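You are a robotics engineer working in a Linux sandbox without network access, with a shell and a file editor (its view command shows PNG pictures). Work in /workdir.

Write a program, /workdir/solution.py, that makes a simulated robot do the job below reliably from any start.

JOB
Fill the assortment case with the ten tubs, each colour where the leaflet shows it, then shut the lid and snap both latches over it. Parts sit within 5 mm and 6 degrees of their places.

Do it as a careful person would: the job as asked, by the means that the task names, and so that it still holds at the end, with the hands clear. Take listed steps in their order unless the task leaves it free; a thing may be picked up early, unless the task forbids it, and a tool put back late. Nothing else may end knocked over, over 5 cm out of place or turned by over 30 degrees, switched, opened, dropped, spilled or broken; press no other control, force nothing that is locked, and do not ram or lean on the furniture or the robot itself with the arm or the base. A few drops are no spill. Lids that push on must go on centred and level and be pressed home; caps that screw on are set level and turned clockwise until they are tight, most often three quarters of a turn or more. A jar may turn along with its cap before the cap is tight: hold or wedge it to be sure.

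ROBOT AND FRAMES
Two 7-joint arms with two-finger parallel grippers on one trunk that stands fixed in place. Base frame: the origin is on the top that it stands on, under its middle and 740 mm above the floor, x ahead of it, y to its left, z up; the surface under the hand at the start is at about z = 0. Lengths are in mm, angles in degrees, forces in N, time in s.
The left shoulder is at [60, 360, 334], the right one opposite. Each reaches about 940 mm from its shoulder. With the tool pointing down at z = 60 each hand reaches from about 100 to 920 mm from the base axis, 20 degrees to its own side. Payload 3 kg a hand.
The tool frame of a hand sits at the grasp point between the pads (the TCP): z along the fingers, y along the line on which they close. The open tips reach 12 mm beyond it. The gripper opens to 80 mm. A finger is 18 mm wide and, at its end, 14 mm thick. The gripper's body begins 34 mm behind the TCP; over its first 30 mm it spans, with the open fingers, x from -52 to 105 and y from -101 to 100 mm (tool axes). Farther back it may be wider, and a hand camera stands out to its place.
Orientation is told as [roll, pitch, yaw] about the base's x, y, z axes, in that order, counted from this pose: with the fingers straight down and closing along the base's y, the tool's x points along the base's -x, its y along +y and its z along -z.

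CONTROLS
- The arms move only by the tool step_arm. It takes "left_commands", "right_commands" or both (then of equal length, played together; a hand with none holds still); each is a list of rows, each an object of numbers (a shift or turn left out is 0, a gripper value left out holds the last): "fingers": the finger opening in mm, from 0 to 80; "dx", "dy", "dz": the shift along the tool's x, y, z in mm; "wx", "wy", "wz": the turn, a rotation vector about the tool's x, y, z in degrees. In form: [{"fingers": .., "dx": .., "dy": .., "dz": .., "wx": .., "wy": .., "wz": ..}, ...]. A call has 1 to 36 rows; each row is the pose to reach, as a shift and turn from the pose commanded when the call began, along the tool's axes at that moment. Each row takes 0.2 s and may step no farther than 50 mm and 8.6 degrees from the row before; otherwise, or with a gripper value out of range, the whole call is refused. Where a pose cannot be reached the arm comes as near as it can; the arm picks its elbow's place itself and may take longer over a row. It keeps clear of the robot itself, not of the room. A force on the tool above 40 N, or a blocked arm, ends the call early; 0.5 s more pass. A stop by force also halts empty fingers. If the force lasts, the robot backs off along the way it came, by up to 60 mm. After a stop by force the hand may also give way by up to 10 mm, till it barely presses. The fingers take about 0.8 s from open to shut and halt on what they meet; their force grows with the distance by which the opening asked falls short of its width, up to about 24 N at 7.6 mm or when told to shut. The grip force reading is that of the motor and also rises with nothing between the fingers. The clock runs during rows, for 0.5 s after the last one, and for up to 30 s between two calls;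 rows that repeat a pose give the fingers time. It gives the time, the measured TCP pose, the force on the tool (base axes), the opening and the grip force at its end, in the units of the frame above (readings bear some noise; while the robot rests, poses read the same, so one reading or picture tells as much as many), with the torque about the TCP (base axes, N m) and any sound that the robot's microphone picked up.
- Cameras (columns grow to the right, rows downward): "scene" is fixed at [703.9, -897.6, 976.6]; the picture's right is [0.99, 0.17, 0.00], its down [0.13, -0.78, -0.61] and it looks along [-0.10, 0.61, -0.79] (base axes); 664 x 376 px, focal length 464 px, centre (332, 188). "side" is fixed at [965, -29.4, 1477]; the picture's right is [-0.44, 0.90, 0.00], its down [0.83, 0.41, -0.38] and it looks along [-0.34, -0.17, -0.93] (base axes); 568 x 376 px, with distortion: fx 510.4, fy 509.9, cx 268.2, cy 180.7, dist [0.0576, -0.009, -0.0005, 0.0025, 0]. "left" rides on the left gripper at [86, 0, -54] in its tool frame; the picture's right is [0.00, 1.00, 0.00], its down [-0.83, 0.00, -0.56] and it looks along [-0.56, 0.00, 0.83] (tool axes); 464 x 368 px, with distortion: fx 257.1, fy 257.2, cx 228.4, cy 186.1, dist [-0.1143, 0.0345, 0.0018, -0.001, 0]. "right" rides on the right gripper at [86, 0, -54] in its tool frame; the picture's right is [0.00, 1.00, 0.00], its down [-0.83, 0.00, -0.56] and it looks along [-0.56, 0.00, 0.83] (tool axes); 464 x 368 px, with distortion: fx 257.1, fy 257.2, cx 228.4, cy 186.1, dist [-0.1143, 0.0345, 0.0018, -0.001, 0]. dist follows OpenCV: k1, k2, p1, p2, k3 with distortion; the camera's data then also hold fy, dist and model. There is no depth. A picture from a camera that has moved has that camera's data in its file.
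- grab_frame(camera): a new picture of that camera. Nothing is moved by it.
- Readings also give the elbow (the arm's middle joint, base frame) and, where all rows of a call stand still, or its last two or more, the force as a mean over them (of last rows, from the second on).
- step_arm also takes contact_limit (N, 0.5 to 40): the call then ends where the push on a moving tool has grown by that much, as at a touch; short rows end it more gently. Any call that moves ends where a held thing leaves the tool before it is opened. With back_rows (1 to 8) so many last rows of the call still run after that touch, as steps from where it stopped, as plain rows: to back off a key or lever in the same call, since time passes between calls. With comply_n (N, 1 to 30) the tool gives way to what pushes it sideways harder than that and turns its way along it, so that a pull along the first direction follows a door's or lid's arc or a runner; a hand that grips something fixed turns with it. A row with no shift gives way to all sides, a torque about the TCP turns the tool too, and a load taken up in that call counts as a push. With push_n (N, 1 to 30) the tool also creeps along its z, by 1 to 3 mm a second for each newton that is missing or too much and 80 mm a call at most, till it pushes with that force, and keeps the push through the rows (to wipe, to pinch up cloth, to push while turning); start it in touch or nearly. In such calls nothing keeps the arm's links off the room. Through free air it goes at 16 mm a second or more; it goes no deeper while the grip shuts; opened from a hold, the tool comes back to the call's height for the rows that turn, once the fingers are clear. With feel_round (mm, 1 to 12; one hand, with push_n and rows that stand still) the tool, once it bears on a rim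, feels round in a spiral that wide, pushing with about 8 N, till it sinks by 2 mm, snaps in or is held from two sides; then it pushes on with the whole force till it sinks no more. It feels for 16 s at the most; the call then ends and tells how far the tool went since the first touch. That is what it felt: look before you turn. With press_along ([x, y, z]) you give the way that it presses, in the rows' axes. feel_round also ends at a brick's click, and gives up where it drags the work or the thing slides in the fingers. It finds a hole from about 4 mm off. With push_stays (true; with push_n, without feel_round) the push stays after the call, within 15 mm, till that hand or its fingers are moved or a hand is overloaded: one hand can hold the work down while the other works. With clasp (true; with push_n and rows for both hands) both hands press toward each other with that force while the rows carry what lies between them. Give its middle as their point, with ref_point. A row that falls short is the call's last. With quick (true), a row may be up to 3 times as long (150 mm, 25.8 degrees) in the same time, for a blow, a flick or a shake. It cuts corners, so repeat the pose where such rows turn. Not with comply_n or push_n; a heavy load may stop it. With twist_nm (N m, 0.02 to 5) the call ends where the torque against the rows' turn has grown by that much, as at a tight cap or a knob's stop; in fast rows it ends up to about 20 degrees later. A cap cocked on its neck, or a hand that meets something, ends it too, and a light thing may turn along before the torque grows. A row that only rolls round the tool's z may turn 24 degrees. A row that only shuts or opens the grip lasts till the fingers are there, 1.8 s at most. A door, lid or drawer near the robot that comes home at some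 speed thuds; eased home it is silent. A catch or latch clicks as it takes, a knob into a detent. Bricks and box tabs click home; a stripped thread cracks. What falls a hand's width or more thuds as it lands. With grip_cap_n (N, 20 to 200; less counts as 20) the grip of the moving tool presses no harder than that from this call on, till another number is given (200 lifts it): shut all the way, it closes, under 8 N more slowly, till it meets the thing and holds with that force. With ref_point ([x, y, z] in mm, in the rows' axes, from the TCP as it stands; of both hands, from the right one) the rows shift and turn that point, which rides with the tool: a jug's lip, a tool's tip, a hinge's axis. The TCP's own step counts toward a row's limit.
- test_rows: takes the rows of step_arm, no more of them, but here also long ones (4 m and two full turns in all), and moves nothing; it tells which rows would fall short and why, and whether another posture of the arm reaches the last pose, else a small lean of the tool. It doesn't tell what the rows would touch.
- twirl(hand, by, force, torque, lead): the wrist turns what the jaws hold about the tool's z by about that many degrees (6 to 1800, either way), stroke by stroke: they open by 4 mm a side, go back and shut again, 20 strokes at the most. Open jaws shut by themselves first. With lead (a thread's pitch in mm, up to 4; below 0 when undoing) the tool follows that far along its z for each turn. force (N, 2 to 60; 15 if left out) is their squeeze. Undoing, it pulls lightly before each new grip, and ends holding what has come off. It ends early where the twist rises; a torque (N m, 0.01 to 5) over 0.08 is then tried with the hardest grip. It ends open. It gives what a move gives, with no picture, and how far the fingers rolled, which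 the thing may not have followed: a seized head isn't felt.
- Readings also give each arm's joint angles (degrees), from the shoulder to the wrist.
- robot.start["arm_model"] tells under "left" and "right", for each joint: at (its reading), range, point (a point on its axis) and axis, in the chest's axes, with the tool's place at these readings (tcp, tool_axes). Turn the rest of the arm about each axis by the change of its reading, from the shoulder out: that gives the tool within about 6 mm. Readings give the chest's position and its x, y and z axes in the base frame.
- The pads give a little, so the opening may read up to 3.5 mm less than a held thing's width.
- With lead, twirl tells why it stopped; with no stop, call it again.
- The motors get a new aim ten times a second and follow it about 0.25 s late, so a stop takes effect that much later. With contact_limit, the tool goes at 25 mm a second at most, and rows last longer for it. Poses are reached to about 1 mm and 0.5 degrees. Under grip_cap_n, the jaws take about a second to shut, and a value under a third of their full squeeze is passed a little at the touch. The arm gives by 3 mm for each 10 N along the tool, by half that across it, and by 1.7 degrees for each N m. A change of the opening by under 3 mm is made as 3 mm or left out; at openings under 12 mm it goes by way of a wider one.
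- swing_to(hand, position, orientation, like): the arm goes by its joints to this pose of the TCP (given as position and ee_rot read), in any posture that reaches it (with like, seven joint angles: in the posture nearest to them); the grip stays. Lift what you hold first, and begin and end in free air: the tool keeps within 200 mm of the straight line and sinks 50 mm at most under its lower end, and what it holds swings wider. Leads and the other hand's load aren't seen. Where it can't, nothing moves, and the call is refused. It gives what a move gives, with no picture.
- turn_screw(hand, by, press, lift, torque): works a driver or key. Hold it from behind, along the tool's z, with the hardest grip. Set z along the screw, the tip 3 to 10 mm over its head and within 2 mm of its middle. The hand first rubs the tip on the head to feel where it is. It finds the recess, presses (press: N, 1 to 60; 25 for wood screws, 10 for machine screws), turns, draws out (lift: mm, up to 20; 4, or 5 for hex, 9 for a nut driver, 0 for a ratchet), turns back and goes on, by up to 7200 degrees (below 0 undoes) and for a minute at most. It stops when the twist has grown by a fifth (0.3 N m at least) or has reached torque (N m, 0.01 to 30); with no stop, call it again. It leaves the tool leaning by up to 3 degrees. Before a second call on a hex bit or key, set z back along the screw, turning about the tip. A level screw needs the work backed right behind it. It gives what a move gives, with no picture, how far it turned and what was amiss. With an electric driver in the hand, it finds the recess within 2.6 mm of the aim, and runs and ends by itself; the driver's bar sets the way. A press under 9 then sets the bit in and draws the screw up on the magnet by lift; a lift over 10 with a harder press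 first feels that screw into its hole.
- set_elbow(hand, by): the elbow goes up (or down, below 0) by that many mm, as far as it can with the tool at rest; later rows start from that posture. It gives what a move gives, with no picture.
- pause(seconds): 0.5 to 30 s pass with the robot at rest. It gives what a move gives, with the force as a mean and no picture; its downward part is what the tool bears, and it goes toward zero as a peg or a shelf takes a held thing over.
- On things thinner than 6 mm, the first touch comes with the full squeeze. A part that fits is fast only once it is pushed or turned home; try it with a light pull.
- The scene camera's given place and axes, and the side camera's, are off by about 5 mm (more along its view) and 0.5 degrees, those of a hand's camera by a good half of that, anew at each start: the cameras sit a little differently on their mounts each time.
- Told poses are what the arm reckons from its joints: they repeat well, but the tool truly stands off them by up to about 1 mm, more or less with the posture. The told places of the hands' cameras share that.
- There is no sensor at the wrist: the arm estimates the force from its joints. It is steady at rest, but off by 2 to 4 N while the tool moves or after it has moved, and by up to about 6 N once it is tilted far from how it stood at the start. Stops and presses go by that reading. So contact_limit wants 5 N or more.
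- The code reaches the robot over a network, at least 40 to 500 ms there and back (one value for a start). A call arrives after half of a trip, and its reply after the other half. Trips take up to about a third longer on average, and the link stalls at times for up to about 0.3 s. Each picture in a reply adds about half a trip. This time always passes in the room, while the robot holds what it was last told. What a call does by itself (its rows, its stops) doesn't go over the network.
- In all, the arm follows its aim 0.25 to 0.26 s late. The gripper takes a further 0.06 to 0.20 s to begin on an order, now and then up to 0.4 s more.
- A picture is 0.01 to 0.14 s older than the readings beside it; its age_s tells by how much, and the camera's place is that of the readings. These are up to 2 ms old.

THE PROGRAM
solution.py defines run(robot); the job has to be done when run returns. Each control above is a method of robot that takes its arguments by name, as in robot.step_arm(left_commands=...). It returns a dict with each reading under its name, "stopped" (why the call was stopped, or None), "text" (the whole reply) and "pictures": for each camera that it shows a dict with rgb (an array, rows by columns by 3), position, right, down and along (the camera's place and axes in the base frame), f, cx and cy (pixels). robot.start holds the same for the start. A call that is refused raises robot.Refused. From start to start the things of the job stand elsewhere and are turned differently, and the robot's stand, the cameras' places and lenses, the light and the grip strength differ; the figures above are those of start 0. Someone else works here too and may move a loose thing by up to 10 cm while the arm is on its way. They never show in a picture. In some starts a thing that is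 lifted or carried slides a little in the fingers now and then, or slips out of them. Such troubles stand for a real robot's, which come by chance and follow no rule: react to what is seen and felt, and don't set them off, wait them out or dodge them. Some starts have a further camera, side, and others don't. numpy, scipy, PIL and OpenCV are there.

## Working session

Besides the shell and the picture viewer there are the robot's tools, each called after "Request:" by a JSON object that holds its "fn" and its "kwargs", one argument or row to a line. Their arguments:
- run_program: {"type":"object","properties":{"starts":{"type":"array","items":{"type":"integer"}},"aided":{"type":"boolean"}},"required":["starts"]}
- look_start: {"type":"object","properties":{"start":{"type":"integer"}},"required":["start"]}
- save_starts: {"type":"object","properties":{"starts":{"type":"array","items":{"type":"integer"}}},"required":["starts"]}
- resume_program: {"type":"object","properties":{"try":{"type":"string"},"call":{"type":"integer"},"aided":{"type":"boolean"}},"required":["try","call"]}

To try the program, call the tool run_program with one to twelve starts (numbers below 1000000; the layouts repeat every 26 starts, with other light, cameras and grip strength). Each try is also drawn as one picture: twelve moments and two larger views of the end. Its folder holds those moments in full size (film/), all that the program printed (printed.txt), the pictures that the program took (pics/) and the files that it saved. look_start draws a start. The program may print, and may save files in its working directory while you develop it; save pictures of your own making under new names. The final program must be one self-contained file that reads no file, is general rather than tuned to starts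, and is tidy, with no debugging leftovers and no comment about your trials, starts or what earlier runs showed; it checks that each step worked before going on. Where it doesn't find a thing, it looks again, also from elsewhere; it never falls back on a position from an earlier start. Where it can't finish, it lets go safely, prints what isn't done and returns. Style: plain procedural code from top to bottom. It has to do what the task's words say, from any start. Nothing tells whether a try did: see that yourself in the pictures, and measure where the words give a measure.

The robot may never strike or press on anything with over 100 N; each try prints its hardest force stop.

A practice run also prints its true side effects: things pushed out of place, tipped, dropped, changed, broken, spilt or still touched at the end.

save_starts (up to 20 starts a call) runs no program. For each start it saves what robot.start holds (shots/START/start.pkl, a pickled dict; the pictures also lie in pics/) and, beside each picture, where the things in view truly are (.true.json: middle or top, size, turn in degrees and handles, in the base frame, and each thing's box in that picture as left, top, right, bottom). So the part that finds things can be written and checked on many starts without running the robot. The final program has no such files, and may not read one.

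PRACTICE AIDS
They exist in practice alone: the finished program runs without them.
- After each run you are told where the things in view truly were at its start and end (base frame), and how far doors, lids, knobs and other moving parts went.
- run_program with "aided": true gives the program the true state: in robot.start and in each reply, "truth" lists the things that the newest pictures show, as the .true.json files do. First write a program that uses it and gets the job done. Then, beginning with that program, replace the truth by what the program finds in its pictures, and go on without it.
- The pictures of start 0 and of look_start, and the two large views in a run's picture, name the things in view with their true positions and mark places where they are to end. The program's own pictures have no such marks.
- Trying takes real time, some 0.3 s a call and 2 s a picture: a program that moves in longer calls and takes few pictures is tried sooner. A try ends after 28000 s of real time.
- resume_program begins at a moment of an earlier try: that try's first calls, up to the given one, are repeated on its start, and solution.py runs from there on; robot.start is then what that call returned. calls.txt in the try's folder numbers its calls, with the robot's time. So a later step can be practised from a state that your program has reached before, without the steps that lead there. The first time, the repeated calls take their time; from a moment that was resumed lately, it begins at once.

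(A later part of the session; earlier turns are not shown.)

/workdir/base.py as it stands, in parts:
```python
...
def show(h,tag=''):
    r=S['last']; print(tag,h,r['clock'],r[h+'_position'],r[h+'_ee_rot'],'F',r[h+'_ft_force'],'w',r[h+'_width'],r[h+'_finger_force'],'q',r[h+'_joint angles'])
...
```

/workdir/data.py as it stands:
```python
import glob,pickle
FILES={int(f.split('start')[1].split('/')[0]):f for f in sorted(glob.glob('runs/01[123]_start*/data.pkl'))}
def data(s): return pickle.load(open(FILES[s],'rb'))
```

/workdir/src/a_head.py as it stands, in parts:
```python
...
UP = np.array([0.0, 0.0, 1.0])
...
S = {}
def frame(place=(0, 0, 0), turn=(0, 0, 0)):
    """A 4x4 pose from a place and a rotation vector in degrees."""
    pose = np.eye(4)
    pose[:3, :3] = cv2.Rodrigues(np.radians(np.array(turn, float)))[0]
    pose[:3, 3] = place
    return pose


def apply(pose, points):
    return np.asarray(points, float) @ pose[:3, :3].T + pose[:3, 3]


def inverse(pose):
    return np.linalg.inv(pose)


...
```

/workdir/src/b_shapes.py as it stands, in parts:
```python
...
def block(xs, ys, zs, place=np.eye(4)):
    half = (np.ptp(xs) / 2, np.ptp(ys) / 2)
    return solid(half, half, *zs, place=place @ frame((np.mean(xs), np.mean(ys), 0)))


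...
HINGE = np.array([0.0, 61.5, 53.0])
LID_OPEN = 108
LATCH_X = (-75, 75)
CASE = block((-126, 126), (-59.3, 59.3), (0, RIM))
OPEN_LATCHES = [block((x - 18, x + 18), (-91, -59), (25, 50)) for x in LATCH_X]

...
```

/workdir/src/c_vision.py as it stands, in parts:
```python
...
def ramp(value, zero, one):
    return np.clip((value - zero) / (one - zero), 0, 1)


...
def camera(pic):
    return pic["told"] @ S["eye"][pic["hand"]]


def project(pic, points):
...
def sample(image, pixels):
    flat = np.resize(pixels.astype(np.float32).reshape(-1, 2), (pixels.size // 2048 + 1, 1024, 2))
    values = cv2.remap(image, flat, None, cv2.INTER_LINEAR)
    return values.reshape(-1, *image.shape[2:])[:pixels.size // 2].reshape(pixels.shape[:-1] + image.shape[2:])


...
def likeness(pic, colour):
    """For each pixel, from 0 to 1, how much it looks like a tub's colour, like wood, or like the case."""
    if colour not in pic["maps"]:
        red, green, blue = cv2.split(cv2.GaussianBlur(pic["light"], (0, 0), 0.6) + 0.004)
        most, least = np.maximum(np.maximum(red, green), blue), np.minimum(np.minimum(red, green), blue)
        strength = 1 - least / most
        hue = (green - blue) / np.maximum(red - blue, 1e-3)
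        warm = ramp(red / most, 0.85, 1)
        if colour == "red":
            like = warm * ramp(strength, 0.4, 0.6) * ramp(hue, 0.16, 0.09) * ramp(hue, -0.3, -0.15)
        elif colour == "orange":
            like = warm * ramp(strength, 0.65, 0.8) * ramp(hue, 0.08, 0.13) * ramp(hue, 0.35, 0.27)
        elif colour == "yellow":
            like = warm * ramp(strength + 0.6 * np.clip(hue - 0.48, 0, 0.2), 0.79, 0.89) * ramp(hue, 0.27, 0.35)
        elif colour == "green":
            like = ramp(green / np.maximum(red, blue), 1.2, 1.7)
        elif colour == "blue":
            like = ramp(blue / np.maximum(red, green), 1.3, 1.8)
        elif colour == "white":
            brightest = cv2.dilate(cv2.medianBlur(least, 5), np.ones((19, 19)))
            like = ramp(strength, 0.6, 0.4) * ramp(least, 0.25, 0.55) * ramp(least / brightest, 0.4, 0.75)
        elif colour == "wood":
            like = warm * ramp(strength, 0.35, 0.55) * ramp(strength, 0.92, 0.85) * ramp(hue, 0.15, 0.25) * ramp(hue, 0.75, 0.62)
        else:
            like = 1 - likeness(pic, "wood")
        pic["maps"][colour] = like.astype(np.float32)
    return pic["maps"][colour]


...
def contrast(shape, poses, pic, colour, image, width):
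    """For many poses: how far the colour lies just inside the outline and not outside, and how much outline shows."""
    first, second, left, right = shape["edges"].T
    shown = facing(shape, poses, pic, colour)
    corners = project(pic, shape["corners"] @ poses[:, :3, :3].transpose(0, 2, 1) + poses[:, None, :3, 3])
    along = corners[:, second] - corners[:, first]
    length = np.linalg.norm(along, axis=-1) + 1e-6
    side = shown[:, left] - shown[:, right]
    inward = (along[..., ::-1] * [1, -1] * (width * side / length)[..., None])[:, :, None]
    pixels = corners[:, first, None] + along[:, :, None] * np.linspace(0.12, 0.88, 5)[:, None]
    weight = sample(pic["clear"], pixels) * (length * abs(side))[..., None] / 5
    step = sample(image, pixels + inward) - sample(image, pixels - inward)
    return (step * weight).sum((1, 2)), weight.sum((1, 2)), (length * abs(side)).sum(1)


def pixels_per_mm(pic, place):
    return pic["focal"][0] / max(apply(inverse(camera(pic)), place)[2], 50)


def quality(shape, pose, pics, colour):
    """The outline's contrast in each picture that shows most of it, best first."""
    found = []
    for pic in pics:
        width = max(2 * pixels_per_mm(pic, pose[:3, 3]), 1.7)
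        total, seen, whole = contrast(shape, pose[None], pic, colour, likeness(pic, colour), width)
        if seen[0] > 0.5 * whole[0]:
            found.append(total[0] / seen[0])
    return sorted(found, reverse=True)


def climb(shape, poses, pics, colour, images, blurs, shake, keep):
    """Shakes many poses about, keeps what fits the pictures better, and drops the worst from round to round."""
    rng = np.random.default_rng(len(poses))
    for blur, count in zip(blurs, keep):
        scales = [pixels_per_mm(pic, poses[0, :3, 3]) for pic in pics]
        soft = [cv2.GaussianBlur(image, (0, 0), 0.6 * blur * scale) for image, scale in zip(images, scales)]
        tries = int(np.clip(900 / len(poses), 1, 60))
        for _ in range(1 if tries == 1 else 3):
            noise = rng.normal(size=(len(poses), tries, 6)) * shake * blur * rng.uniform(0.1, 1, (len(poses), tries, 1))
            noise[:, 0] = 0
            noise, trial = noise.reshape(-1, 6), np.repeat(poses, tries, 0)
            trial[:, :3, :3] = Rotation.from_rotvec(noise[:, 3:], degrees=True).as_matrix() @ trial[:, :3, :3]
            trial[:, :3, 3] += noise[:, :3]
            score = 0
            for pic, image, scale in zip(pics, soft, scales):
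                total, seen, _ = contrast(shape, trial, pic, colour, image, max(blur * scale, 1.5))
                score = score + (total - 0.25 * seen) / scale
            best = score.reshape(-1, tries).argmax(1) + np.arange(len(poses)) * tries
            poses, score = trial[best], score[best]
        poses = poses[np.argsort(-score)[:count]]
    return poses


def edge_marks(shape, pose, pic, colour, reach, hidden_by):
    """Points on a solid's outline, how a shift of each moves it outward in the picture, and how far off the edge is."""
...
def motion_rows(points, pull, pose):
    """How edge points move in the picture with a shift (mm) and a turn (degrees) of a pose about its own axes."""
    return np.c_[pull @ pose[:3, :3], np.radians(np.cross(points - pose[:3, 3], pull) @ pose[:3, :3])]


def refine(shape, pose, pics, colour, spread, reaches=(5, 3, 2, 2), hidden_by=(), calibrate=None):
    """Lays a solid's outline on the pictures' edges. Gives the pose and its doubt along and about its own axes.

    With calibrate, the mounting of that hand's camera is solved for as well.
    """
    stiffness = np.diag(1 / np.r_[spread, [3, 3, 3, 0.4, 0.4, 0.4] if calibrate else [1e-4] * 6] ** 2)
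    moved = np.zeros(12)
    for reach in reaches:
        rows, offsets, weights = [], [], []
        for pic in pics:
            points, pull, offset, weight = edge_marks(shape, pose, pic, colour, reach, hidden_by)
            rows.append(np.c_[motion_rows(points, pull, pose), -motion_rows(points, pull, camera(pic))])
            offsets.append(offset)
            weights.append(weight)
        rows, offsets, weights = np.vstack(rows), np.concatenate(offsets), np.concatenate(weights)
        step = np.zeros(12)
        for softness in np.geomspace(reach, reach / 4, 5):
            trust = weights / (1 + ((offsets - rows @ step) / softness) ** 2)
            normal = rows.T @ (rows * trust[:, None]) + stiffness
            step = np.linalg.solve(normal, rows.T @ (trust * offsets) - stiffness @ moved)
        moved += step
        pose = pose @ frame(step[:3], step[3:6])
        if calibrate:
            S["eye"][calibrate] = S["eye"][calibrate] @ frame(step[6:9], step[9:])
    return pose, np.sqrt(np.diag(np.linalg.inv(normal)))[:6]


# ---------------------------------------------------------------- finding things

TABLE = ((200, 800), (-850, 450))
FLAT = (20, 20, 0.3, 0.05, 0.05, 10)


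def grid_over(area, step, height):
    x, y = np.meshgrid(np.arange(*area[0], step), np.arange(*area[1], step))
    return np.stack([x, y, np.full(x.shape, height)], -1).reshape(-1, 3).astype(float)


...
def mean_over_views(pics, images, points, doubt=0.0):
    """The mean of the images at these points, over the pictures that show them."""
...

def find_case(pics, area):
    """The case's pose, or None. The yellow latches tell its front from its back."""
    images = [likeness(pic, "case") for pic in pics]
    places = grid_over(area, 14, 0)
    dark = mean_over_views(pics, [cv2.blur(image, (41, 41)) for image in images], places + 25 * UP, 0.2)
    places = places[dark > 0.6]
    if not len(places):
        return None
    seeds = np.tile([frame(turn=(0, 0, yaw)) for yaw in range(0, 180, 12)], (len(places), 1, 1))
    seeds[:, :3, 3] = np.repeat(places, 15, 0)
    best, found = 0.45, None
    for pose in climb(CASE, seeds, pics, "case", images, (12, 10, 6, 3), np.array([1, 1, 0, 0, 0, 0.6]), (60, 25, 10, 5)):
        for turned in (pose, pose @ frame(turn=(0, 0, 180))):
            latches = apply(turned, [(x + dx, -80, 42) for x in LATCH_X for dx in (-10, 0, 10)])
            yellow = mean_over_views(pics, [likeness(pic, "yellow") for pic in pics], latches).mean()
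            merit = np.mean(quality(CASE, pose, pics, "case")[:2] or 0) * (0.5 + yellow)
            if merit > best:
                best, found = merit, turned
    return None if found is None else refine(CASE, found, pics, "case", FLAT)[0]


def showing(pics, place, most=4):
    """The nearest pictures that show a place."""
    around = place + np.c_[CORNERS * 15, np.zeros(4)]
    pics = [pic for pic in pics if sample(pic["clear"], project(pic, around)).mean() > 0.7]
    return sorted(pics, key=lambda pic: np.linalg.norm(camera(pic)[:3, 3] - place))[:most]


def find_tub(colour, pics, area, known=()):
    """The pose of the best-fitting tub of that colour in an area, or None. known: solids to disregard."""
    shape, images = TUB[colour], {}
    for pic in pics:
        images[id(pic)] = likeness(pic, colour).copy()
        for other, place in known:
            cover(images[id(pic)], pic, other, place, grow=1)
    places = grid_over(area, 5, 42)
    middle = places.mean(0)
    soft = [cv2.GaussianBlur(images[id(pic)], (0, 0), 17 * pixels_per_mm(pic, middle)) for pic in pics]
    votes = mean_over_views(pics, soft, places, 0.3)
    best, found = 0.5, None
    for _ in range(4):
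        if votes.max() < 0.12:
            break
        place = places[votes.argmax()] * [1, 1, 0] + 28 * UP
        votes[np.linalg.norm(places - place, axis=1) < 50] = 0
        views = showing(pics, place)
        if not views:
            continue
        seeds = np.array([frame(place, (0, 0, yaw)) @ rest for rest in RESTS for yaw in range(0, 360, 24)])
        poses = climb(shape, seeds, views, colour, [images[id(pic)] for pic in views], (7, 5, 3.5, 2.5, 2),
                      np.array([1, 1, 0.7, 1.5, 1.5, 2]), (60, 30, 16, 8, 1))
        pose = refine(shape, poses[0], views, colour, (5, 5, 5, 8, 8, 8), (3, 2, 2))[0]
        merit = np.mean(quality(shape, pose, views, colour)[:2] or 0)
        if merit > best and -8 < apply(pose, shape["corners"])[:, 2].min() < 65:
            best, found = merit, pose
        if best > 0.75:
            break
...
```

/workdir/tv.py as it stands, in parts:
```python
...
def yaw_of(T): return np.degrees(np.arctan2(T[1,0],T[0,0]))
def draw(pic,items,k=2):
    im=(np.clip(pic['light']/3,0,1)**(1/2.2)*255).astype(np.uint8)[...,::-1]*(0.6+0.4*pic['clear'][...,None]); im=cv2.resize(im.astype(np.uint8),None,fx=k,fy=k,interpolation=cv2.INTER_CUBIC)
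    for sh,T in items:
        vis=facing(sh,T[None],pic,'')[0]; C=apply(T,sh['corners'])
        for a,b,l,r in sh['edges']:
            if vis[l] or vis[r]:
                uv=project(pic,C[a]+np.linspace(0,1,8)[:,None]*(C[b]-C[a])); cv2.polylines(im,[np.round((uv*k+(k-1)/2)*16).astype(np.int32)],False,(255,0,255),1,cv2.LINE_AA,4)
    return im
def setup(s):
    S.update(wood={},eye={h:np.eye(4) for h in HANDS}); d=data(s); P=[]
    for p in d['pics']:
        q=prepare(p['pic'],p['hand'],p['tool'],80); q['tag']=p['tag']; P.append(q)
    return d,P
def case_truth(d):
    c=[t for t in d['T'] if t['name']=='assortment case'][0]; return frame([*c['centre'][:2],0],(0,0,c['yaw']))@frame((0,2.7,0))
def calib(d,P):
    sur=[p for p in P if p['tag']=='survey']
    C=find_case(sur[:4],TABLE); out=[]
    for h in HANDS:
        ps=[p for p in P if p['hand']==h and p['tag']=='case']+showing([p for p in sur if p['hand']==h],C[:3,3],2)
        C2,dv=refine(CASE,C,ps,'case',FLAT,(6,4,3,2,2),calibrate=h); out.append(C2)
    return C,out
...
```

View /workdir/v/t1.png

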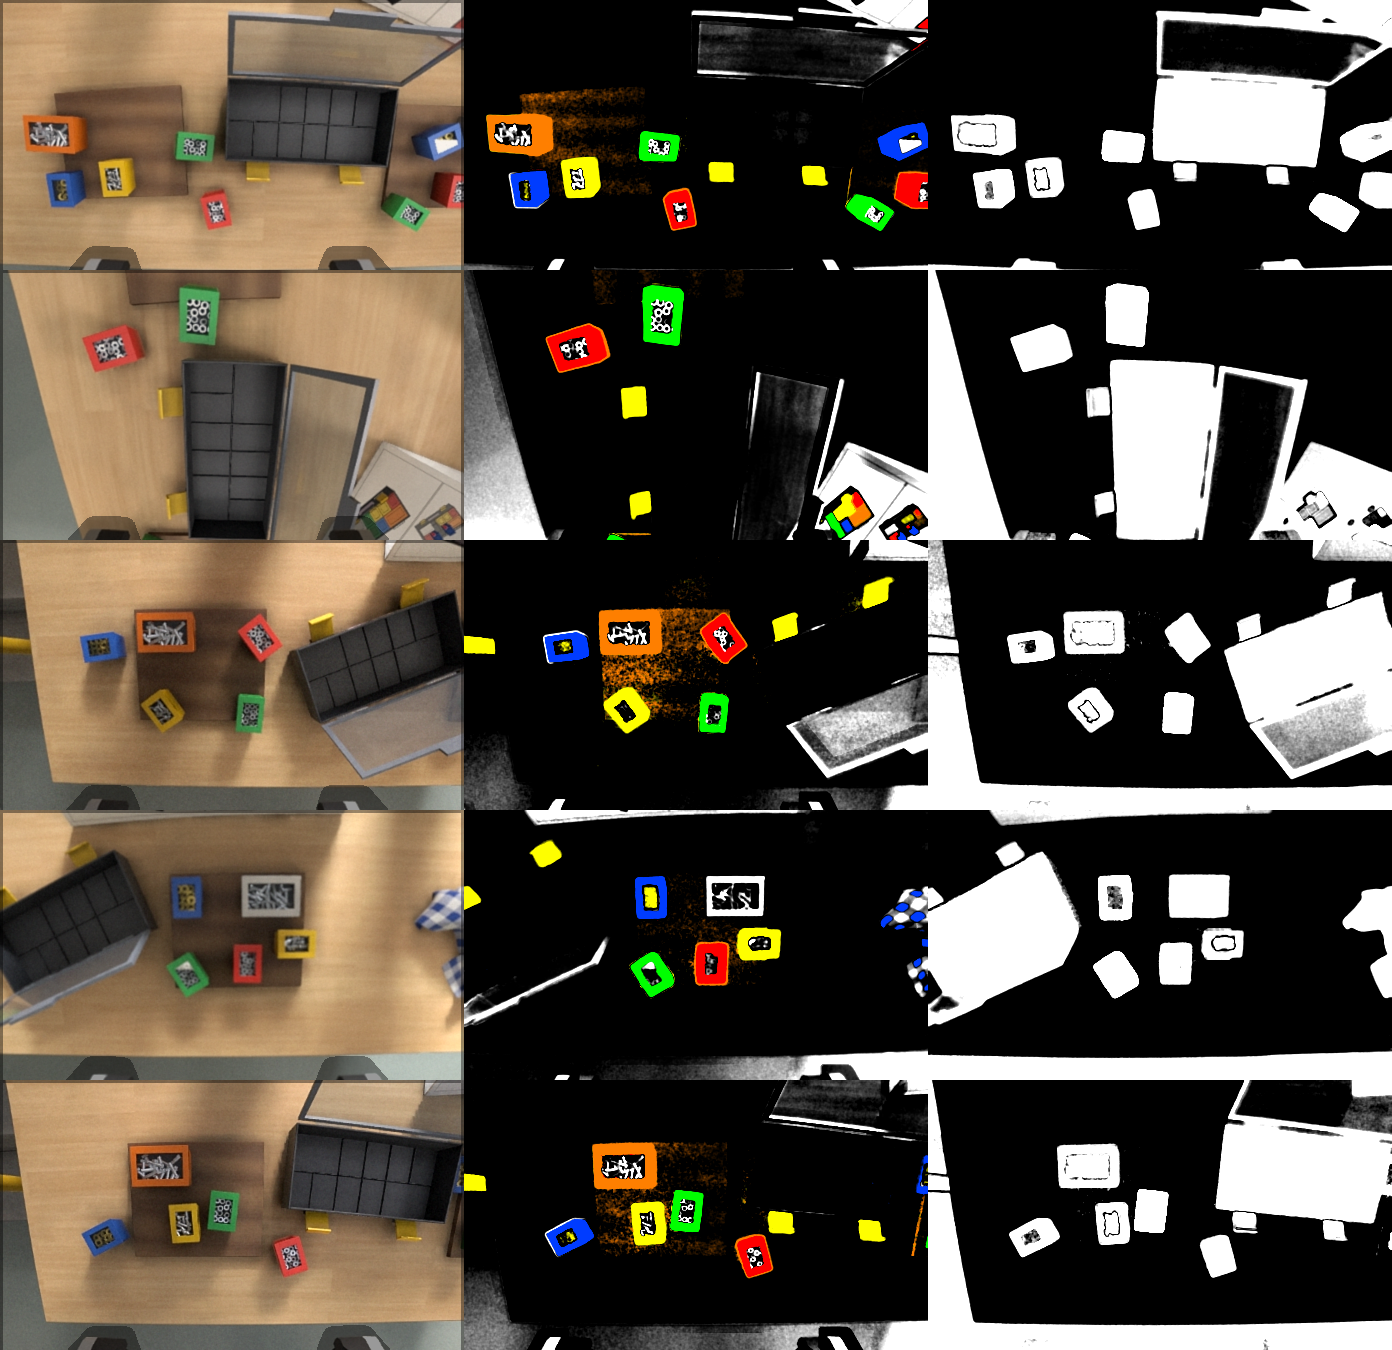

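```bash
cd /workdir; python3 - <<'EOF'
import re
s=open('src/c_vision.py').read()
s=s.replace('ramp(strength, 0.65, 0.8) * ramp(hue, 0.08, 0.13)','ramp(strength - 0.6 * np.clip(hue - 0.2, 0, 1), 0.74, 0.84) * ramp(hue, 0.08, 0.13)')
a=s.index('def find_case'); b=s.index('def showing')
s=s[:a]+'''def find_case(pics, area):
    """The case's pose, or None. The yellow latches tell its front from its back."""
    images = [likeness(pic, "case") for pic in pics]
    places = grid_over(area, 14, 0)
    dark = mean_over_views(pics, [cv2.blur(image, (41, 41)) for image in images], places + 25 * UP, 0.2)
    places = places[dark > 0.6]
    if not len(places):
        return None
    seeds = np.tile([frame(turn=(0, 0, yaw)) for yaw in range(0, 180, 12)], (len(places), 1, 1))
    seeds[:, :3, 3] = np.repeat(places, 15, 0)
    shake = np.array([1, 1, 0, 0, 0, 0.6])
    best, found = 0.45, None
    for rough in climb(CASE, seeds, pics, "case", images, (12, 10, 6), shake, (80, 30, 6)):
        for turned in (rough, rough @ frame(turn=(0, 0, 180))):
            pose = climb(CASE_FRONT, turned[None], pics, "case", images, (8, 4, 2), shake, (1, 1, 1))[0]
            latches = apply(pose, [(x + dx, -78, 42) for x in LATCH_X for dx in (-10, 0, 10)])
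            yellow = mean_over_views(pics, [likeness(pic, "yellow") for pic in pics], latches).mean()
            merit = np.mean(quality(CASE_FRONT, pose, pics, "case")[:2] or 0) * (0.5 + yellow)
            if merit > best:
                best, found = merit, pose
    return found


def fit_case(pose, pics, hidden_by=(), calibrate=None):
    hidden_by = [*hidden_by, *((part, pose) for part in OPEN_LATCHES + OPEN_LID)]
    return refine(CASE_FRONT, pose, pics, "case", FLAT, (7, 4, 3, 2, 2), hidden_by, calibrate)


'''+s[b:]
s=s.replace('''    soft = [cv2.GaussianBlur(images[id(pic)], (0, 0), 17 * pixels_per_mm(pic, middle)) for pic in pics]
''','''    soft = []
    for pic in pics:
        near, wide = (cv2.GaussianBlur(images[id(pic)], (0, 0), size * pixels_per_mm(pic, middle)) for size in (17, 35))
        soft.append(np.minimum(near, 0.4) - 0.7 * wide)
''').replace('votes.max() < 0.12','votes.max() < 0.06').replace('for _ in range(4):\n        if votes','for _ in range(6):\n        if votes')
open('src/c_vision.py','w').write(s)
s=open('src/b_shapes.py').read()
s=s.replace('''OPEN_LATCHES =''','''CASE_FRONT = dict(CASE, edges=CASE["edges"][(CASE["corners"][CASE["edges"][:, :2], 1] < 0).any(1)])
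OPEN_LID = [block(xs, ys, (-3, 3), frame(HINGE, (-LID_OPEN, 0, 0)))
            for xs, ys in (((-127, 127), (-122, 0)), ((-31, 31), (-134, -120)))]
OPEN_LATCHES =''')
open('src/b_shapes.py','w').write(s)
s=open('tv.py').read()
s=s.replace("refine(CASE,C,ps,'case',FLAT,(6,4,3,2,2),calibrate=h)","fit_case(C,ps,calibrate=h)")
open('tv.py','w').write(s)
EOF
python3 tv.py
```

```text
4 case [-0.2  1.7  0.1] -0.5 L-R [-1.1 -1.3 -0.1] -0.07 [(([-0.2,-4.1,1.9]),([-0.4,0.6,0.1])),(([-3.,1.3,-5.3]),([-0.3,-0.2,-0.2]))] 0.9
     o3/-1/0/0.74 w2/1/0/0.99 r1/1/-0/0.83 r2/-3/0/0.93 y3/0/-1/0.83 y2/2/-1/0.69 b1/1/0/0.91 b3/0/-0/0.88 g1/1/0/0.81 g3/1/0/0.84 6.8
7 case [ 0.4  0.5 -0. ] -0.2 L-R [-0.6 -0.8 -0. ] 0.15 [(([-0.1,0.1,1.2]),([0.,0.3,-0.1])),(([0.2,-0.6,-0.7]),([-0.1,0.2,-0.2]))] 0.8
     o2/1/0/0.90 w1/1/1/0.99 r2/2/0/0.85 r1/1/0/0.92 y2/1/0/0.71 y1/0/0/0.67 b2/1/-0/0.96 b1/2/1/0.95 g1/1/0/0.90 g2/-1/1/0.81 5.2
0 case [-0.1  1.6  0. ] 0.6 L-R [-0.7 -1.7 -0. ] -0.35 [(([6.,-7.9,-1.]),([-0.8,-0.9,-0.3])),(([-0.6,-0.3,3.1]),([0.5,-0.1,0.5]))] 0.6
     o4/3/-1/0.83 w1/0/-0/0.98 r2/2/0/0.82 r1/1/0/0.89 y1/0/-1/0.79 y2/2/0/0.72 b1/0/0/0.96 b4/9/1/0.80!! g1/2/-1/0.89 g2/1/-0/0.92 4.7
11 case [-0.1  1.3  0. ] 0.3 L-R [ 0.  -2.4 -0.1] 0.07 [(([-0.3,-0.3,3.7]),([-0.2,0.1,-0.3])),(([1.9,-2.6,1.4]),([0.2,0.,-0.1]))] 0.7
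     o4/8/-1/0.77!! w1/1/-0/0.99 r1/1/-0/0.87 r1/1/-0/0.88 y1/1/-0/0.82 y1/0/-0/0.81 b2/3/1/0.94 b1/2/-1/0.93 g1/-1/0/0.91 g11/77/0/0.86!! 5.1
12 case [-0.2  0.4 -0. ] -0.0 L-R [-1.1 -0.3  0.1] -0.35 [(([-0.9,-0.,0.9]),([0.,-0.2,-0.1])),(([2.,1.9,3.]),([0.3,-0.1,0.]))] 0.7
     o1/1/0/0.85 w1/1/-0/1.00 r0/1/1/0.83 r1/1/-0/0.90 y2/1/-1/0.89 y1/1/-1/0.81 b2/4/-2/0.95 b1/0/1/0.95 g0/1/0/0.90 g1/0/-0/0.78 4.9
14 case [1.5 1.9 0.1] -0.3 L-R [ 0.  -3.2 -0.1] 0.44 [(([2.9,0.1,4.4]),([-0.1,-0.3,0.4])),(([1.4,-1.1,0.1]),([-0.2,0.,0.2]))] 0.7
     o9/16/-3/0.61!! w1/1/-0/0.98 r2/1/-1/0.82 r1/1/-1/0.81 y2/-0/-0/0.83 y2/1/0/0.60 b4/1/1/0.90 b2/-3/-1/0.85 g1/1/-0/0.82 g2/1/-1/0.78 5.7
15 case [0.2 0.2 0.3] -0.1 L-R [-0.5  0.2 -0.2] 0.15 [(([1.2,0.8,8.3]),([-0.5,0.1,-0.])),(([0.3,-1.5,-2.4]),([-0.5,0.3,-0.4]))] 0.8
     o2/0/0/0.84 w1/1/0/0.97 r1/1/0/0.85 r2/1/0/0.91 y1/1/0/0.78 y1/1/1/0.83 b1/2/-0/0.94 b1/1/-0/0.94 g1/1/0/0.88 g2/1/0/0.77 5.4
17 case [ 0.7  1.5 -0. ] -0.3 L-R [ 0.3 -0.7 -0. ] -0.11 [(([1.5,-1.9,-1.3]),([-0.3,0.1,-0.3])),(([-0.4,-0.1,-5.3]),([-0.2,-0.2,-0.2]))] 1.0
     o2/1/-0/0.80 w1/1/0/1.00 r2/4/1/0.78 r1/2/1/0.82 y1/2/0/0.84 y2/0/0/0.82 b2/4/0/0.90 b2/2/1/0.92 g2/2/1/0.81 g1/-0/0/0.85 5.2
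19 case [ 0.9  0.8 -0. ] 0.2 L-R [-1.   0.1  0. ] 0.22 [(([0.,0.3,3.2]),([0.1,-0.1,0.3])),(([-0.1,0.1,0.5]),([-0.,0.,-0.3]))] 0.8
     o3/-0/-1/0.75 w2/0/-0/0.99 r3/2/-0/0.84 r2/2/-0/0.73 y2/1/0/0.82 y3/1/-1/0.65 b3/1/-1/0.92 b2/2/0/0.94 g2/2/-0/0.78 g3/2/-0/0.80 6.7
2 case [-0.5  0.5 -0.1] -0.1 L-R [-1.1 -0.3  0. ] 0.13 [(([-3.8,1.3,-0.6]),([0.1,0.1,0.])),(([-1.7,0.7,-0.8]),([0.1,0.,0.1]))] 0.7
     o1/-1/0/0.71 w2/0/-0/1.00 r2/1/0/0.77 r2/0/-2/0.79 y2/2/-1/0.77 y2/1/-0/0.74 b3/1/-0/0.96 b2/1/1/0.97 g2/0/-1/0.86 g2/1/-0/0.80 5.8
3 case [0.2 2.1 0. ] 0.2 L-R [-0.5 -0.8 -0.2] -0.18 [(([0.7,1.2,-1.7]),([0.2,0.2,-0.1])),(([5.1,3.2,-3.4]),([0.2,-0.1,0.2]))] 0.6
     o2/2/0/0.71 w1/0/-0/1.00 r1/2/0/0.81 r3/142/-0/0.88!! y3/174/1/0.84!! y2/98/-2/0.77!! b6/8/1/0.89!! b1/3/-0/0.93 g2/1/-0/0.91 g1/2/-1/0.76 7.0
6 case [0.3 2.1 0. ] -0.1 L-R [ 0.2 -2.6 -0.1] 0.08 [(([-1.4,-2.6,4.5]),([-0.1,-0.3,0.1])),(([0.,2.7,-0.7]),([0.,-0.,0.7]))] 0.8
     o2/1/0/0.77 w1/0/0/0.94 r1/1/0/0.91 r2/1/-0/0.86 y1/0/-0/0.83 y3/1/-0/0.79 b1/2/0/0.89 b1/2/-1/0.92 g1/-1/1/0.89 g2/3/1/0.87 4.5
8 case [-0.6  0.5  0.1] 0.6 L-R [ 0.7  0.4 -0.1] -0.51 [(([1.8,0.5,-0.4]),([-0.4,0.1,-0.2])),(([-0.4,2.5,-2.4]),([-0.,-0.2,0.2]))] 0.7
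     o4/112/0/0.71!! w1/1/-0/0.99 r1/1/1/0.83 r1/1/-1/0.74 y3/2/-1/0.78 y1/2/1/0.61 b1/2/-1/0.93 b1/2/1/0.87 g1/3/-1/0.74 g17/4/0/0.50!! 8.8
9 case [-2.1  1.   0. ] 0.5 L-R [ 2.2 -0.  -0. ] -0.58 [(([3.8,-0.9,-4.1]),([-0.,-0.2,-1.1])),(([-2.,-0.3,2.]),([0.1,-0.,0.1]))] 0.8
     orange:NONE w2/2/-0/0.96 r2/1/2/0.75 r1/2/0/0.71 y1/2/-1/0.66 y4/2/1/0.60 b3/2/0/0.87 b1/2/-0/0.92 g2/2/-1/0.77 g3/99/0/0.87!! 9.9
```

```bash
cd /workdir; python3 - <<'EOF'
s=open('src/c_vision.py').read()
a=s.index('def refine'); b=s.index('# ---------------------------------------------------------------- finding')
s=s[:a]+'''def refine(things, pics, reaches, calibrate=None):
    """Lays the outlines of things on the pictures' edges. Gives each one's pose and its doubt in its own axes.

    A thing is (solid, colour, pose, how far it may move, solids that hide parts of it).
    With calibrate, the mounting of that hand's camera is solved for as well.
    """
    poses = [thing[2] for thing in things]
    spread = np.concatenate([thing[3] for thing in things] + [[2.5] * 3 + [0.25] * 3 if calibrate else [1e-4] * 6])
    stiffness, moved = np.diag(1 / spread ** 2), np.zeros(len(spread))
    for reach in reaches:
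        rows, offsets, weights = [], [], []
        for (n, (shape, colour, _, _, hidden_by)), pic in itertools.product(enumerate(things), pics):
            points, pull, offset, weight = edge_marks(shape, poses[n], pic, colour, reach, hidden_by)
            rows.append(np.zeros((len(points), len(spread))))
            rows[-1][:, 6 * n:6 * n + 6] = motion_rows(points, pull, poses[n])
            rows[-1][:, -6:] = -motion_rows(points, pull, camera(pic))
            offsets.append(offset)
            weights.append(weight)
        rows, offsets, weights = np.vstack(rows), np.concatenate(offsets), np.concatenate(weights)
        step = np.zeros(len(spread))
        for softness in np.geomspace(reach, reach / 4, 5):
            trust = weights / (1 + ((offsets - rows @ step) / softness) ** 2)
            normal = rows.T @ (rows * trust[:, None]) + stiffness
            step = np.linalg.solve(normal, rows.T @ (trust * offsets) - stiffness @ moved)
        moved += step
        poses = [pose @ frame(part[:3], part[3:]) for pose, part in zip(poses, step.reshape(-1, 6))]
        if calibrate:
            S["eye"][calibrate] = S["eye"][calibrate] @ frame(step[-6:-3], step[-3:])
    return list(zip(poses, np.sqrt(np.diag(np.linalg.inv(normal))).reshape(-1, 6)))


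'''+s[b:]
a=s.index('def fit_case'); b=s.index('def showing')
s=s[:a]+'''def open_case(pose, hidden_by=()):
    return CASE_FRONT, "case", pose, FLAT, [*hidden_by, *((part, pose) for part in OPEN_LATCHES + OPEN_LID)]


'''+s[b:]
a=s.index('        seeds = np.array([frame(place, (0, 0, yaw)) @ rest')
s=s[:a]+'''        merit, pose = match_tub(colour, views, [images[id(pic)] for pic in views], place)
        if merit > best:
            best, found = merit, pose
        if best > 0.75:
            break
    return found


def match_tub(colour, pics, images, place):
    """Tries a tub upright, on each side and upside down near a place. Gives the best fit's quality and pose."""
    shape, fits = TUB[colour], []
    for n, rest in enumerate(RESTS):
        seeds = np.array([frame(place, (0, 0, yaw)) @ rest for yaw in range(0, 360, 15 if n in (1, 2) else 30)])
        pose = climb(shape, seeds, pics, colour, images, (6, 4, 3, 2), np.array([1, 1, 0.7, 1.3, 1.3, 2]), (8, 4, 3, 1))[0]
        pose = refine([(shape, colour, pose, LOOSE, ())], pics, (3, 2, 2))[0][0]
        score = sum(fitness(shape, pose[None], pic, colour, image, 2)[0] for pic, image in zip(pics, images))
        if -8 < apply(pose, shape["corners"])[:, 2].min() < 65:
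            fits.append((score, np.mean(quality(shape, pose, pics, colour)[:2] or 0), pose))
            if n == 0 and fits[0][1] > 0.8 and pose[2, 2] > 0.8:
                break
    return max(fits, key=lambda fit: fit[0])[1:] if fits else (0, None)
'''
s=s.replace('FLAT = (20, 20, 0.3, 0.05, 0.05, 10)','FLAT = (20, 20, 0.3, 0.05, 0.05, 10)\nLOOSE = (5, 5, 5, 8, 8, 8)')
s=s.replace('''            score = 0
            for pic, image, scale in zip(pics, soft, scales):
                total, seen, _ = contrast(shape, trial, pic, colour, image, max(blur * scale, 1.5))
                score = score + (total - 0.25 * seen) / scale
''','''            score = sum(fitness(shape, trial, pic, colour, image, blur) for pic, image in zip(pics, soft))
''').replace('''        scales = [pixels_per_mm(pic, poses[0, :3, 3]) for pic in pics]
        soft = [cv2.GaussianBlur(image, (0, 0), 0.6 * blur * scale) for image, scale in zip(images, scales)]
        tries = int(np.clip(900 / len(poses), 1, 60))''','''        soft = [cv2.GaussianBlur(image, (0, 0), 0.5 * blur * pixels_per_mm(pic, poses[0, :3, 3]))
                for pic, image in zip(pics, images)]
        tries = int(np.clip(300 / len(poses), 1, 60))''')
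s=s.replace('''def quality(''','''def fitness(shape, poses, pic, colour, image, width):
    """For many poses: the length of outline that the picture bears out, less a share of all that should show."""
    scale = pixels_per_mm(pic, poses[0, :3, 3])
    total, seen, _ = contrast(shape, poses, pic, colour, image, max(width * scale, 1.7))
    return (total - 0.25 * seen) / scale


def quality(''')
s=s.replace('(12, 10, 6), shake, (80, 30, 6))','(12, 10, 6), shake, (40, 15, 6))')
open('src/c_vision.py','w').write(s)
s=open('tv.py').read()
a=s.index('def calib')
s=s[:a]+'''def all_tubs(sur,C):
    found=[]
    for colour,_,_ in PLAN:
        known=[(TUB[c],T) for c,T in found if c==colour]+[(l,C) for l in OPEN_LATCHES if colour=='yellow']
        T=find_tub(colour,sur,TABLE,known)
        if T is not None: found.append((colour,T))
    return found
def report(d,found,pics):
    line=f'n={len(found)}'
    for colour,T in found:
        t=min((t for t in d['T'] if t['name']==colour+' tub'),key=lambda t:np.linalg.norm(T[:3,3]-t['centre']))
        e=np.linalg.norm(T[:3,3]-t['centre']); tilt=np.degrees(np.arccos(T[2,2])); q=quality(TUB[colour],T,showing(pics,T[:3,3]),colour)
        ye=(yaw_of(T)-t['yaw']+90)%180-90 if t['tilt']<60 else 0
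        if e>5 or abs(tilt-t['tilt'])>8 or abs(ye)>5 or np.mean(q[:2])<.65: line+=f" {colour[0]}{e:.0f}/{tilt:.0f}vs{t['tilt']:.0f}/{ye:.0f}/{np.mean(q[:2]):.2f}"
    return line
if __name__=='__main__':
  import pickle
  for s in (eval(sys.argv[1]) if len(sys.argv)>1 else FILES):
    d,P=setup(s); t0=time.time(); CT=case_truth(d); sur=[p for p in P if p['tag']=='survey']
    C=find_case(sur[:4],TABLE); C=refine([open_case(C)],sur[:4],(5,3,2))[0][0]; E=inverse(CT)@C
    found=all_tubs(sur,C)
    print(s,'case',E[:3,3],round(yaw_of(E),1),report(d,found,sur),round(time.time()-t0,1))
    pickle.dump((C,found),open(f'v/f{s}.pkl','wb'))
    cv2.imwrite(f'v/d{s}.png',np.vstack([np.hstack([draw(sur[i],[(CASE,C)]+[(TUB[c],T) for c,T in found])[:520] for i in r]) for r in ((1,2),(4,5))]))
'''
open('tv.py','w').write(s)
EOF
python3 tv.py
```

```text
4 case [-4.4  0.9  0.4] -0.4 n=10 o6/113vs15/1/0.85 w8/1vs0/-0/0.99 r8/1vs0/-1/0.83 y5/1vs0/-1/0.84 y7/1vs0/-1/0.71 b8/3vs0/-0/0.93 b5/2vs0/-0/0.90 g4/174vs0/-2/0.86 8.1
7 case [0.5 2.2 0.4] -0.5 n=10 4.4
0 case [ 0.2 -0.9  0.2] 0.5 n=10 g5/3vs0/1/0.85 5.1
11 case [-0.4  2.9  0.7] -0.2 n=10 o8/9vs0/-1/0.72 w5/1vs0/-0/0.99 r5/2vs0/-0/0.87 y5/1vs0/-1/0.78 b6/2vs0/-1/0.90 5.5
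12 case [ 2.3 -0.1  0.1] -0.1 n=10 o6/170vs0/1/0.78 w19/1vs0/-0/0.51 5.4
14 case [-1.4  3.8  0.6] 0.1 n=10 o5/1vs0/0/0.72 y6/1vs0/0/0.63 5.8
15 case [-5.1  2.2  0.9] -1.8 n=10 o10/5vs0/-1/0.81 r8/2vs0/-2/0.90 y8/2vs0/0/0.82 b9/2vs0/-0/0.93 g8/89vs87/0/0.78 3.6
17 case [ 0.8 -0.  -0.2] -0.5 n=10 w6/0vs0/-0/1.00 r7/2vs0/-1/0.83 y5/2vs0/-1/0.87 b7/3vs0/-0/0.92 g7/2vs0/-1/0.83 3.6
19 case [0.7 0.5 1.4] 0.4 n=10 y1/1vs0/-0/0.63 6.9
2 case [-0.2 -2.4 -0.5] -0.1 n=9 b5/5vs0/0/0.94 6.6
3 case [ 2.2  0.7 -1.1] 0.1 n=10 o4/0vs0/0/0.64 w7/0vs0/-0/1.00 r3/165vs19/1/0.83 r5/6vs0/2/0.71 y5/176vs0/-0/0.74 b6/8vs0/1/0.89 b8/2vs0/0/0.93 g5/176vs0/-0/0.82 8.9
6 case [4.  0.8 0.4] 0.1 n=9 o6/1vs0/1/0.77 r6/0vs0/0/0.86 b6/2vs0/-0/0.92 g7/17vs18/1/0.89 5.1
8 case [ 1.1  4.1 -0.6] 0.2 n=9 o5/169vs0/-0/0.69 w20/1vs0/-0/0.53 r2/171vs0/1/0.82 y5/2vs0/-1/0.75 y4/87vs0/-68/0.63 b6/0vs0/-1/0.95 8.6
9 case [-1.   3.5 -0.4] -0.4 n=10 o4/172vs0/-0/0.56 r6/178vs0/1/0.75 r4/2vs0/-2/0.64 y7/8vs0/-1/0.61 b7/3vs0/-2/0.82 g6/171vs0/2/0.87 11.1
```

```bash
cd /workdir; cat > tz.py <<'EOF'
from tv import *
import pickle
rows=[]
for s,colour,k in eval(sys.argv[1]):
    d,P=setup(s); sur=[p for p in P if p['tag']=='survey']
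    t=sorted([t for t in d['T'] if t['name']==colour+' tub'],key=lambda t:t['centre'][1])[k]; T=frame(t['centre'],(0,0,t['yaw'])); views=showing(sur,T[:3,3]); ims=[likeness(p,colour) for p in views]
    T=refine([(TUB[colour],colour,T,LOOSE,())],views,(4,3,2))[0][0]
    m,F=match_tub(colour,views,ims,np.r_[t['centre'][:2],28])
    print(s,colour,[np.round([fitness(TUB[colour],X[None],p,colour,im,2)[0] for p,im in zip(views,ims)]) for X in (T,F)],np.round(quality(TUB[colour],T,views,colour),2).tolist(),F[2,2].round(2))
    row=[]
    for p in (views+views)[:4]:
        u,v=project(p,T[:3,3]).astype(int); u=np.clip(u,35,428); v=np.clip(v,35,330)
        row.append(draw(p,[(TUB[colour],T)],3)[(v-35)*3:(v+35)*3,(u-35)*3:(u+35)*3])
        q=dict(p,light=np.repeat(likeness(p,colour)[...,None]*2,3,2)); row.append(draw(q,[(TUB[colour],F)],3)[(v-35)*3:(v+35)*3,(u-35)*3:(u+35)*3])
    rows.append(np.hstack(row))
cv2.imwrite('v/t1.png',np.vstack(rows))
EOF
python3 tz.py "[(12,'orange',0),(8,'red',0),(3,'yellow',0),(9,'green',0),(8,'white',0)]"
```

```text
12 orange [array([291., 297., 283.]), array([290., 297., 284.])] [0.85, 0.84, 0.83] 1.0
8 red [array([174., 145., 208., 117.]), array([175., 150., 208., 115.])] [0.88, 0.79, 0.69, 0.6] 1.0
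3 yellow [array([108., 168., 130.]), array([108., 168., 130.])] [0.91, 0.76, 0.58] 1.0
9 green [array([144.,  90., 151., 126.]), array([134.,  90., 151., 125.])] [0.71, 0.7, 0.63, 0.52] 1.0
8 white [array([358., 362., 245., 327.]), array([357., 362., 246., 326.])] [0.99, 0.97, 0.97, 0.79] 1.0
```

View /workdir/v/t1.png

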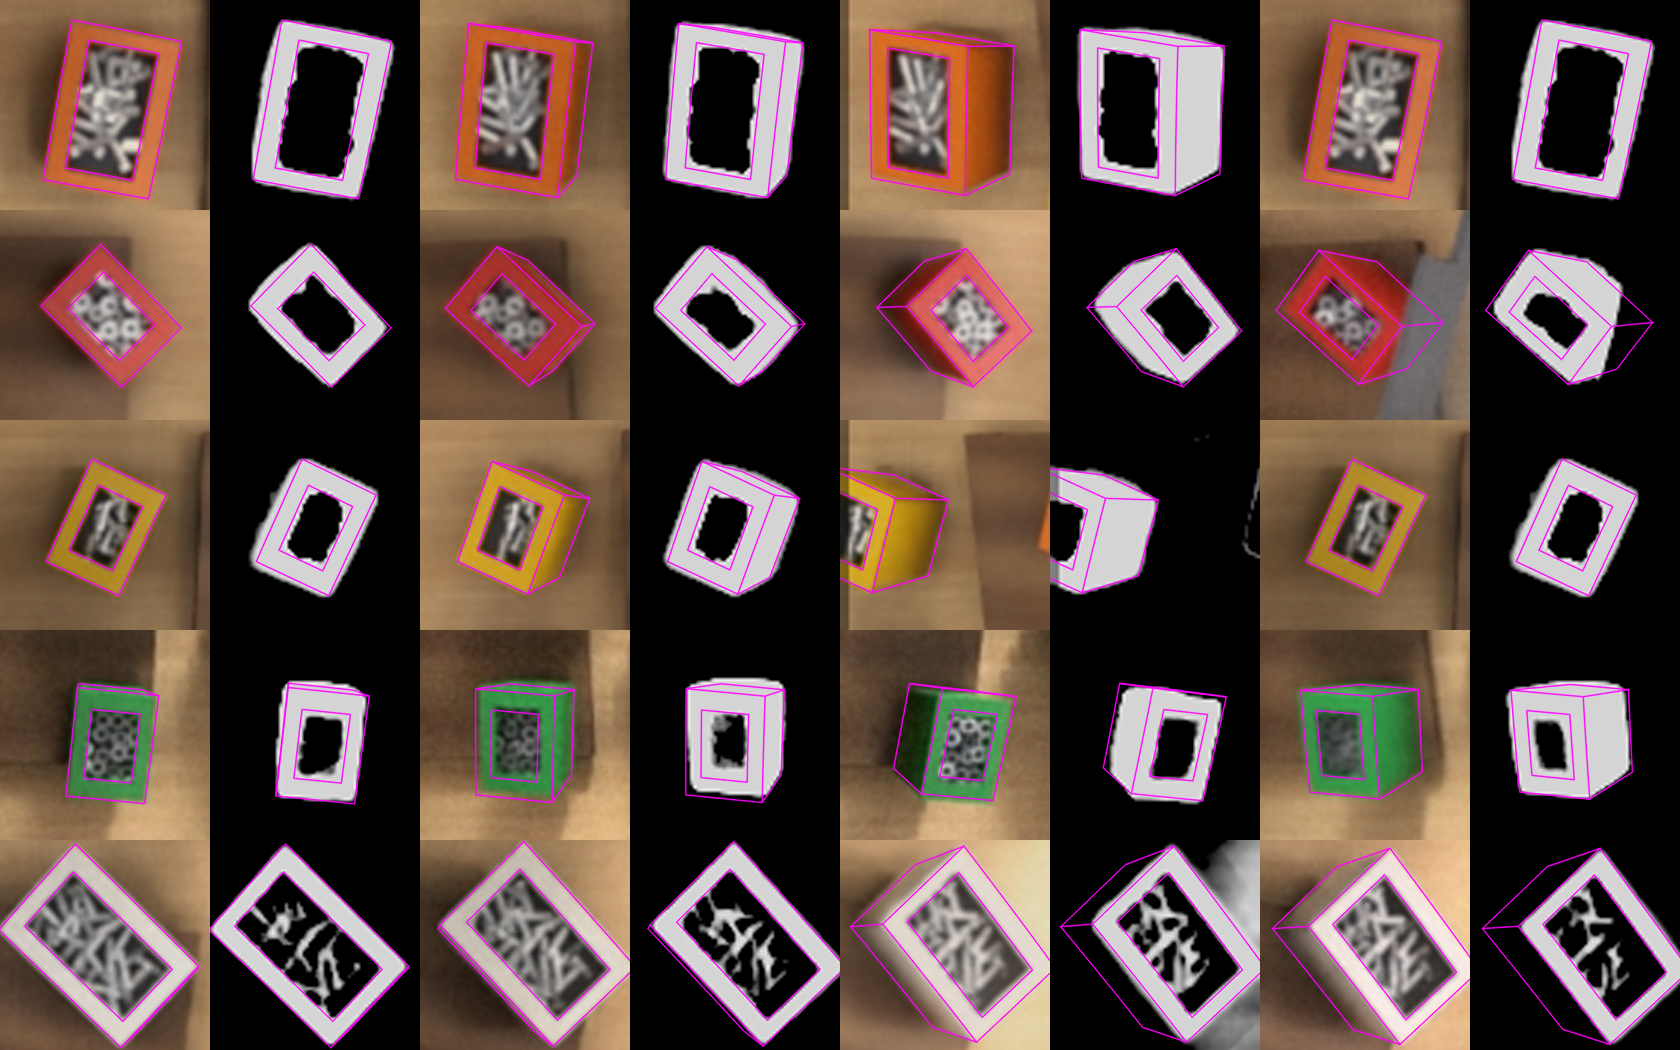

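```bash
cd /workdir; python3 - <<'EOF'
s=open('src/c_vision.py').read()
s=s.replace('''        near, wide = (cv2.GaussianBlur(images[id(pic)], (0, 0), size * pixels_per_mm(pic, middle)) for size in (17, 35))
        soft.append(np.minimum(near, 0.4) - 0.7 * wide)
''','''        filled = images[id(pic)].copy()
        outlines = cv2.findContours((filled > 0.5).astype(np.uint8), cv2.RETR_EXTERNAL, cv2.CHAIN_APPROX_SIMPLE)[0]
        cv2.drawContours(filled, outlines, -1, 1, -1)
        near, wide = (cv2.GaussianBlur(filled, (0, 0), size * pixels_per_mm(pic, middle)) for size in (16, 45))
        soft.append(near - wide)
''').replace('places = grid_over(area, 5, 42)','places = grid_over(area, 4, 48 if colour == "white" else 32)').replace('votes.max() < 0.06','votes.max() < 0.12')
s=s.replace('sample(image, pixels - inward)','sample(image, pixels - 1.4 * inward)')
s=s.replace('''+ 28 * UP
        votes[np.linalg.norm(places - place, axis=1) < 50] = 0''','''+ 28 * UP
        votes[np.linalg.norm((places - place)[:, :2], axis=1) < 35] = 0''')
open('src/c_vision.py','w').write(s)
s=open('tv.py').read()
s=s.replace("if e>5 or","if e>11 or")
open('tv.py','w').write(s)
EOF
python3 tv.py
```

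```text
4 case [-4.4  0.9  0.4] -0.4 n=10 2.6
7 case [0.5 2.2 0.4] -0.5 n=10 2.6
0 case [ 0.2 -0.9  0.2] 0.5 n=10 2.5
11 case [-0.4  2.9  0.7] -0.2 n=10 o8/9vs0/-1/0.91 g10/166vs87/0/0.90 3.0
12 case [ 2.3 -0.1  0.1] -0.1 n=10 2.6
14 case [-1.4  3.7  0.7] 0.0 n=10 2.8
15 case [-4.8  4.8  0.9] -0.9 n=10 g11/168vs87/0/0.82 3.1
17 case [ 0.8 -0.  -0.2] -0.5 n=10 2.8
19 case [0.7 0.5 1.4] 0.4 n=10 3.1
2 case [-0.2 -2.4 -0.5] -0.1 n=10 2.8
3 case [ 2.2  0.7 -1.1] 0.1 n=10 3.0
6 case [4.  0.8 0.4] 0.1 n=10 3.1
8 case [ 1.1  4.1 -0.6] 0.2 n=10 g20/149vs87/0/0.52 3.8
9 case [-1.   3.6 -0.4] -0.5 n=10 b3/170vs0/-1/0.96 3.9
```

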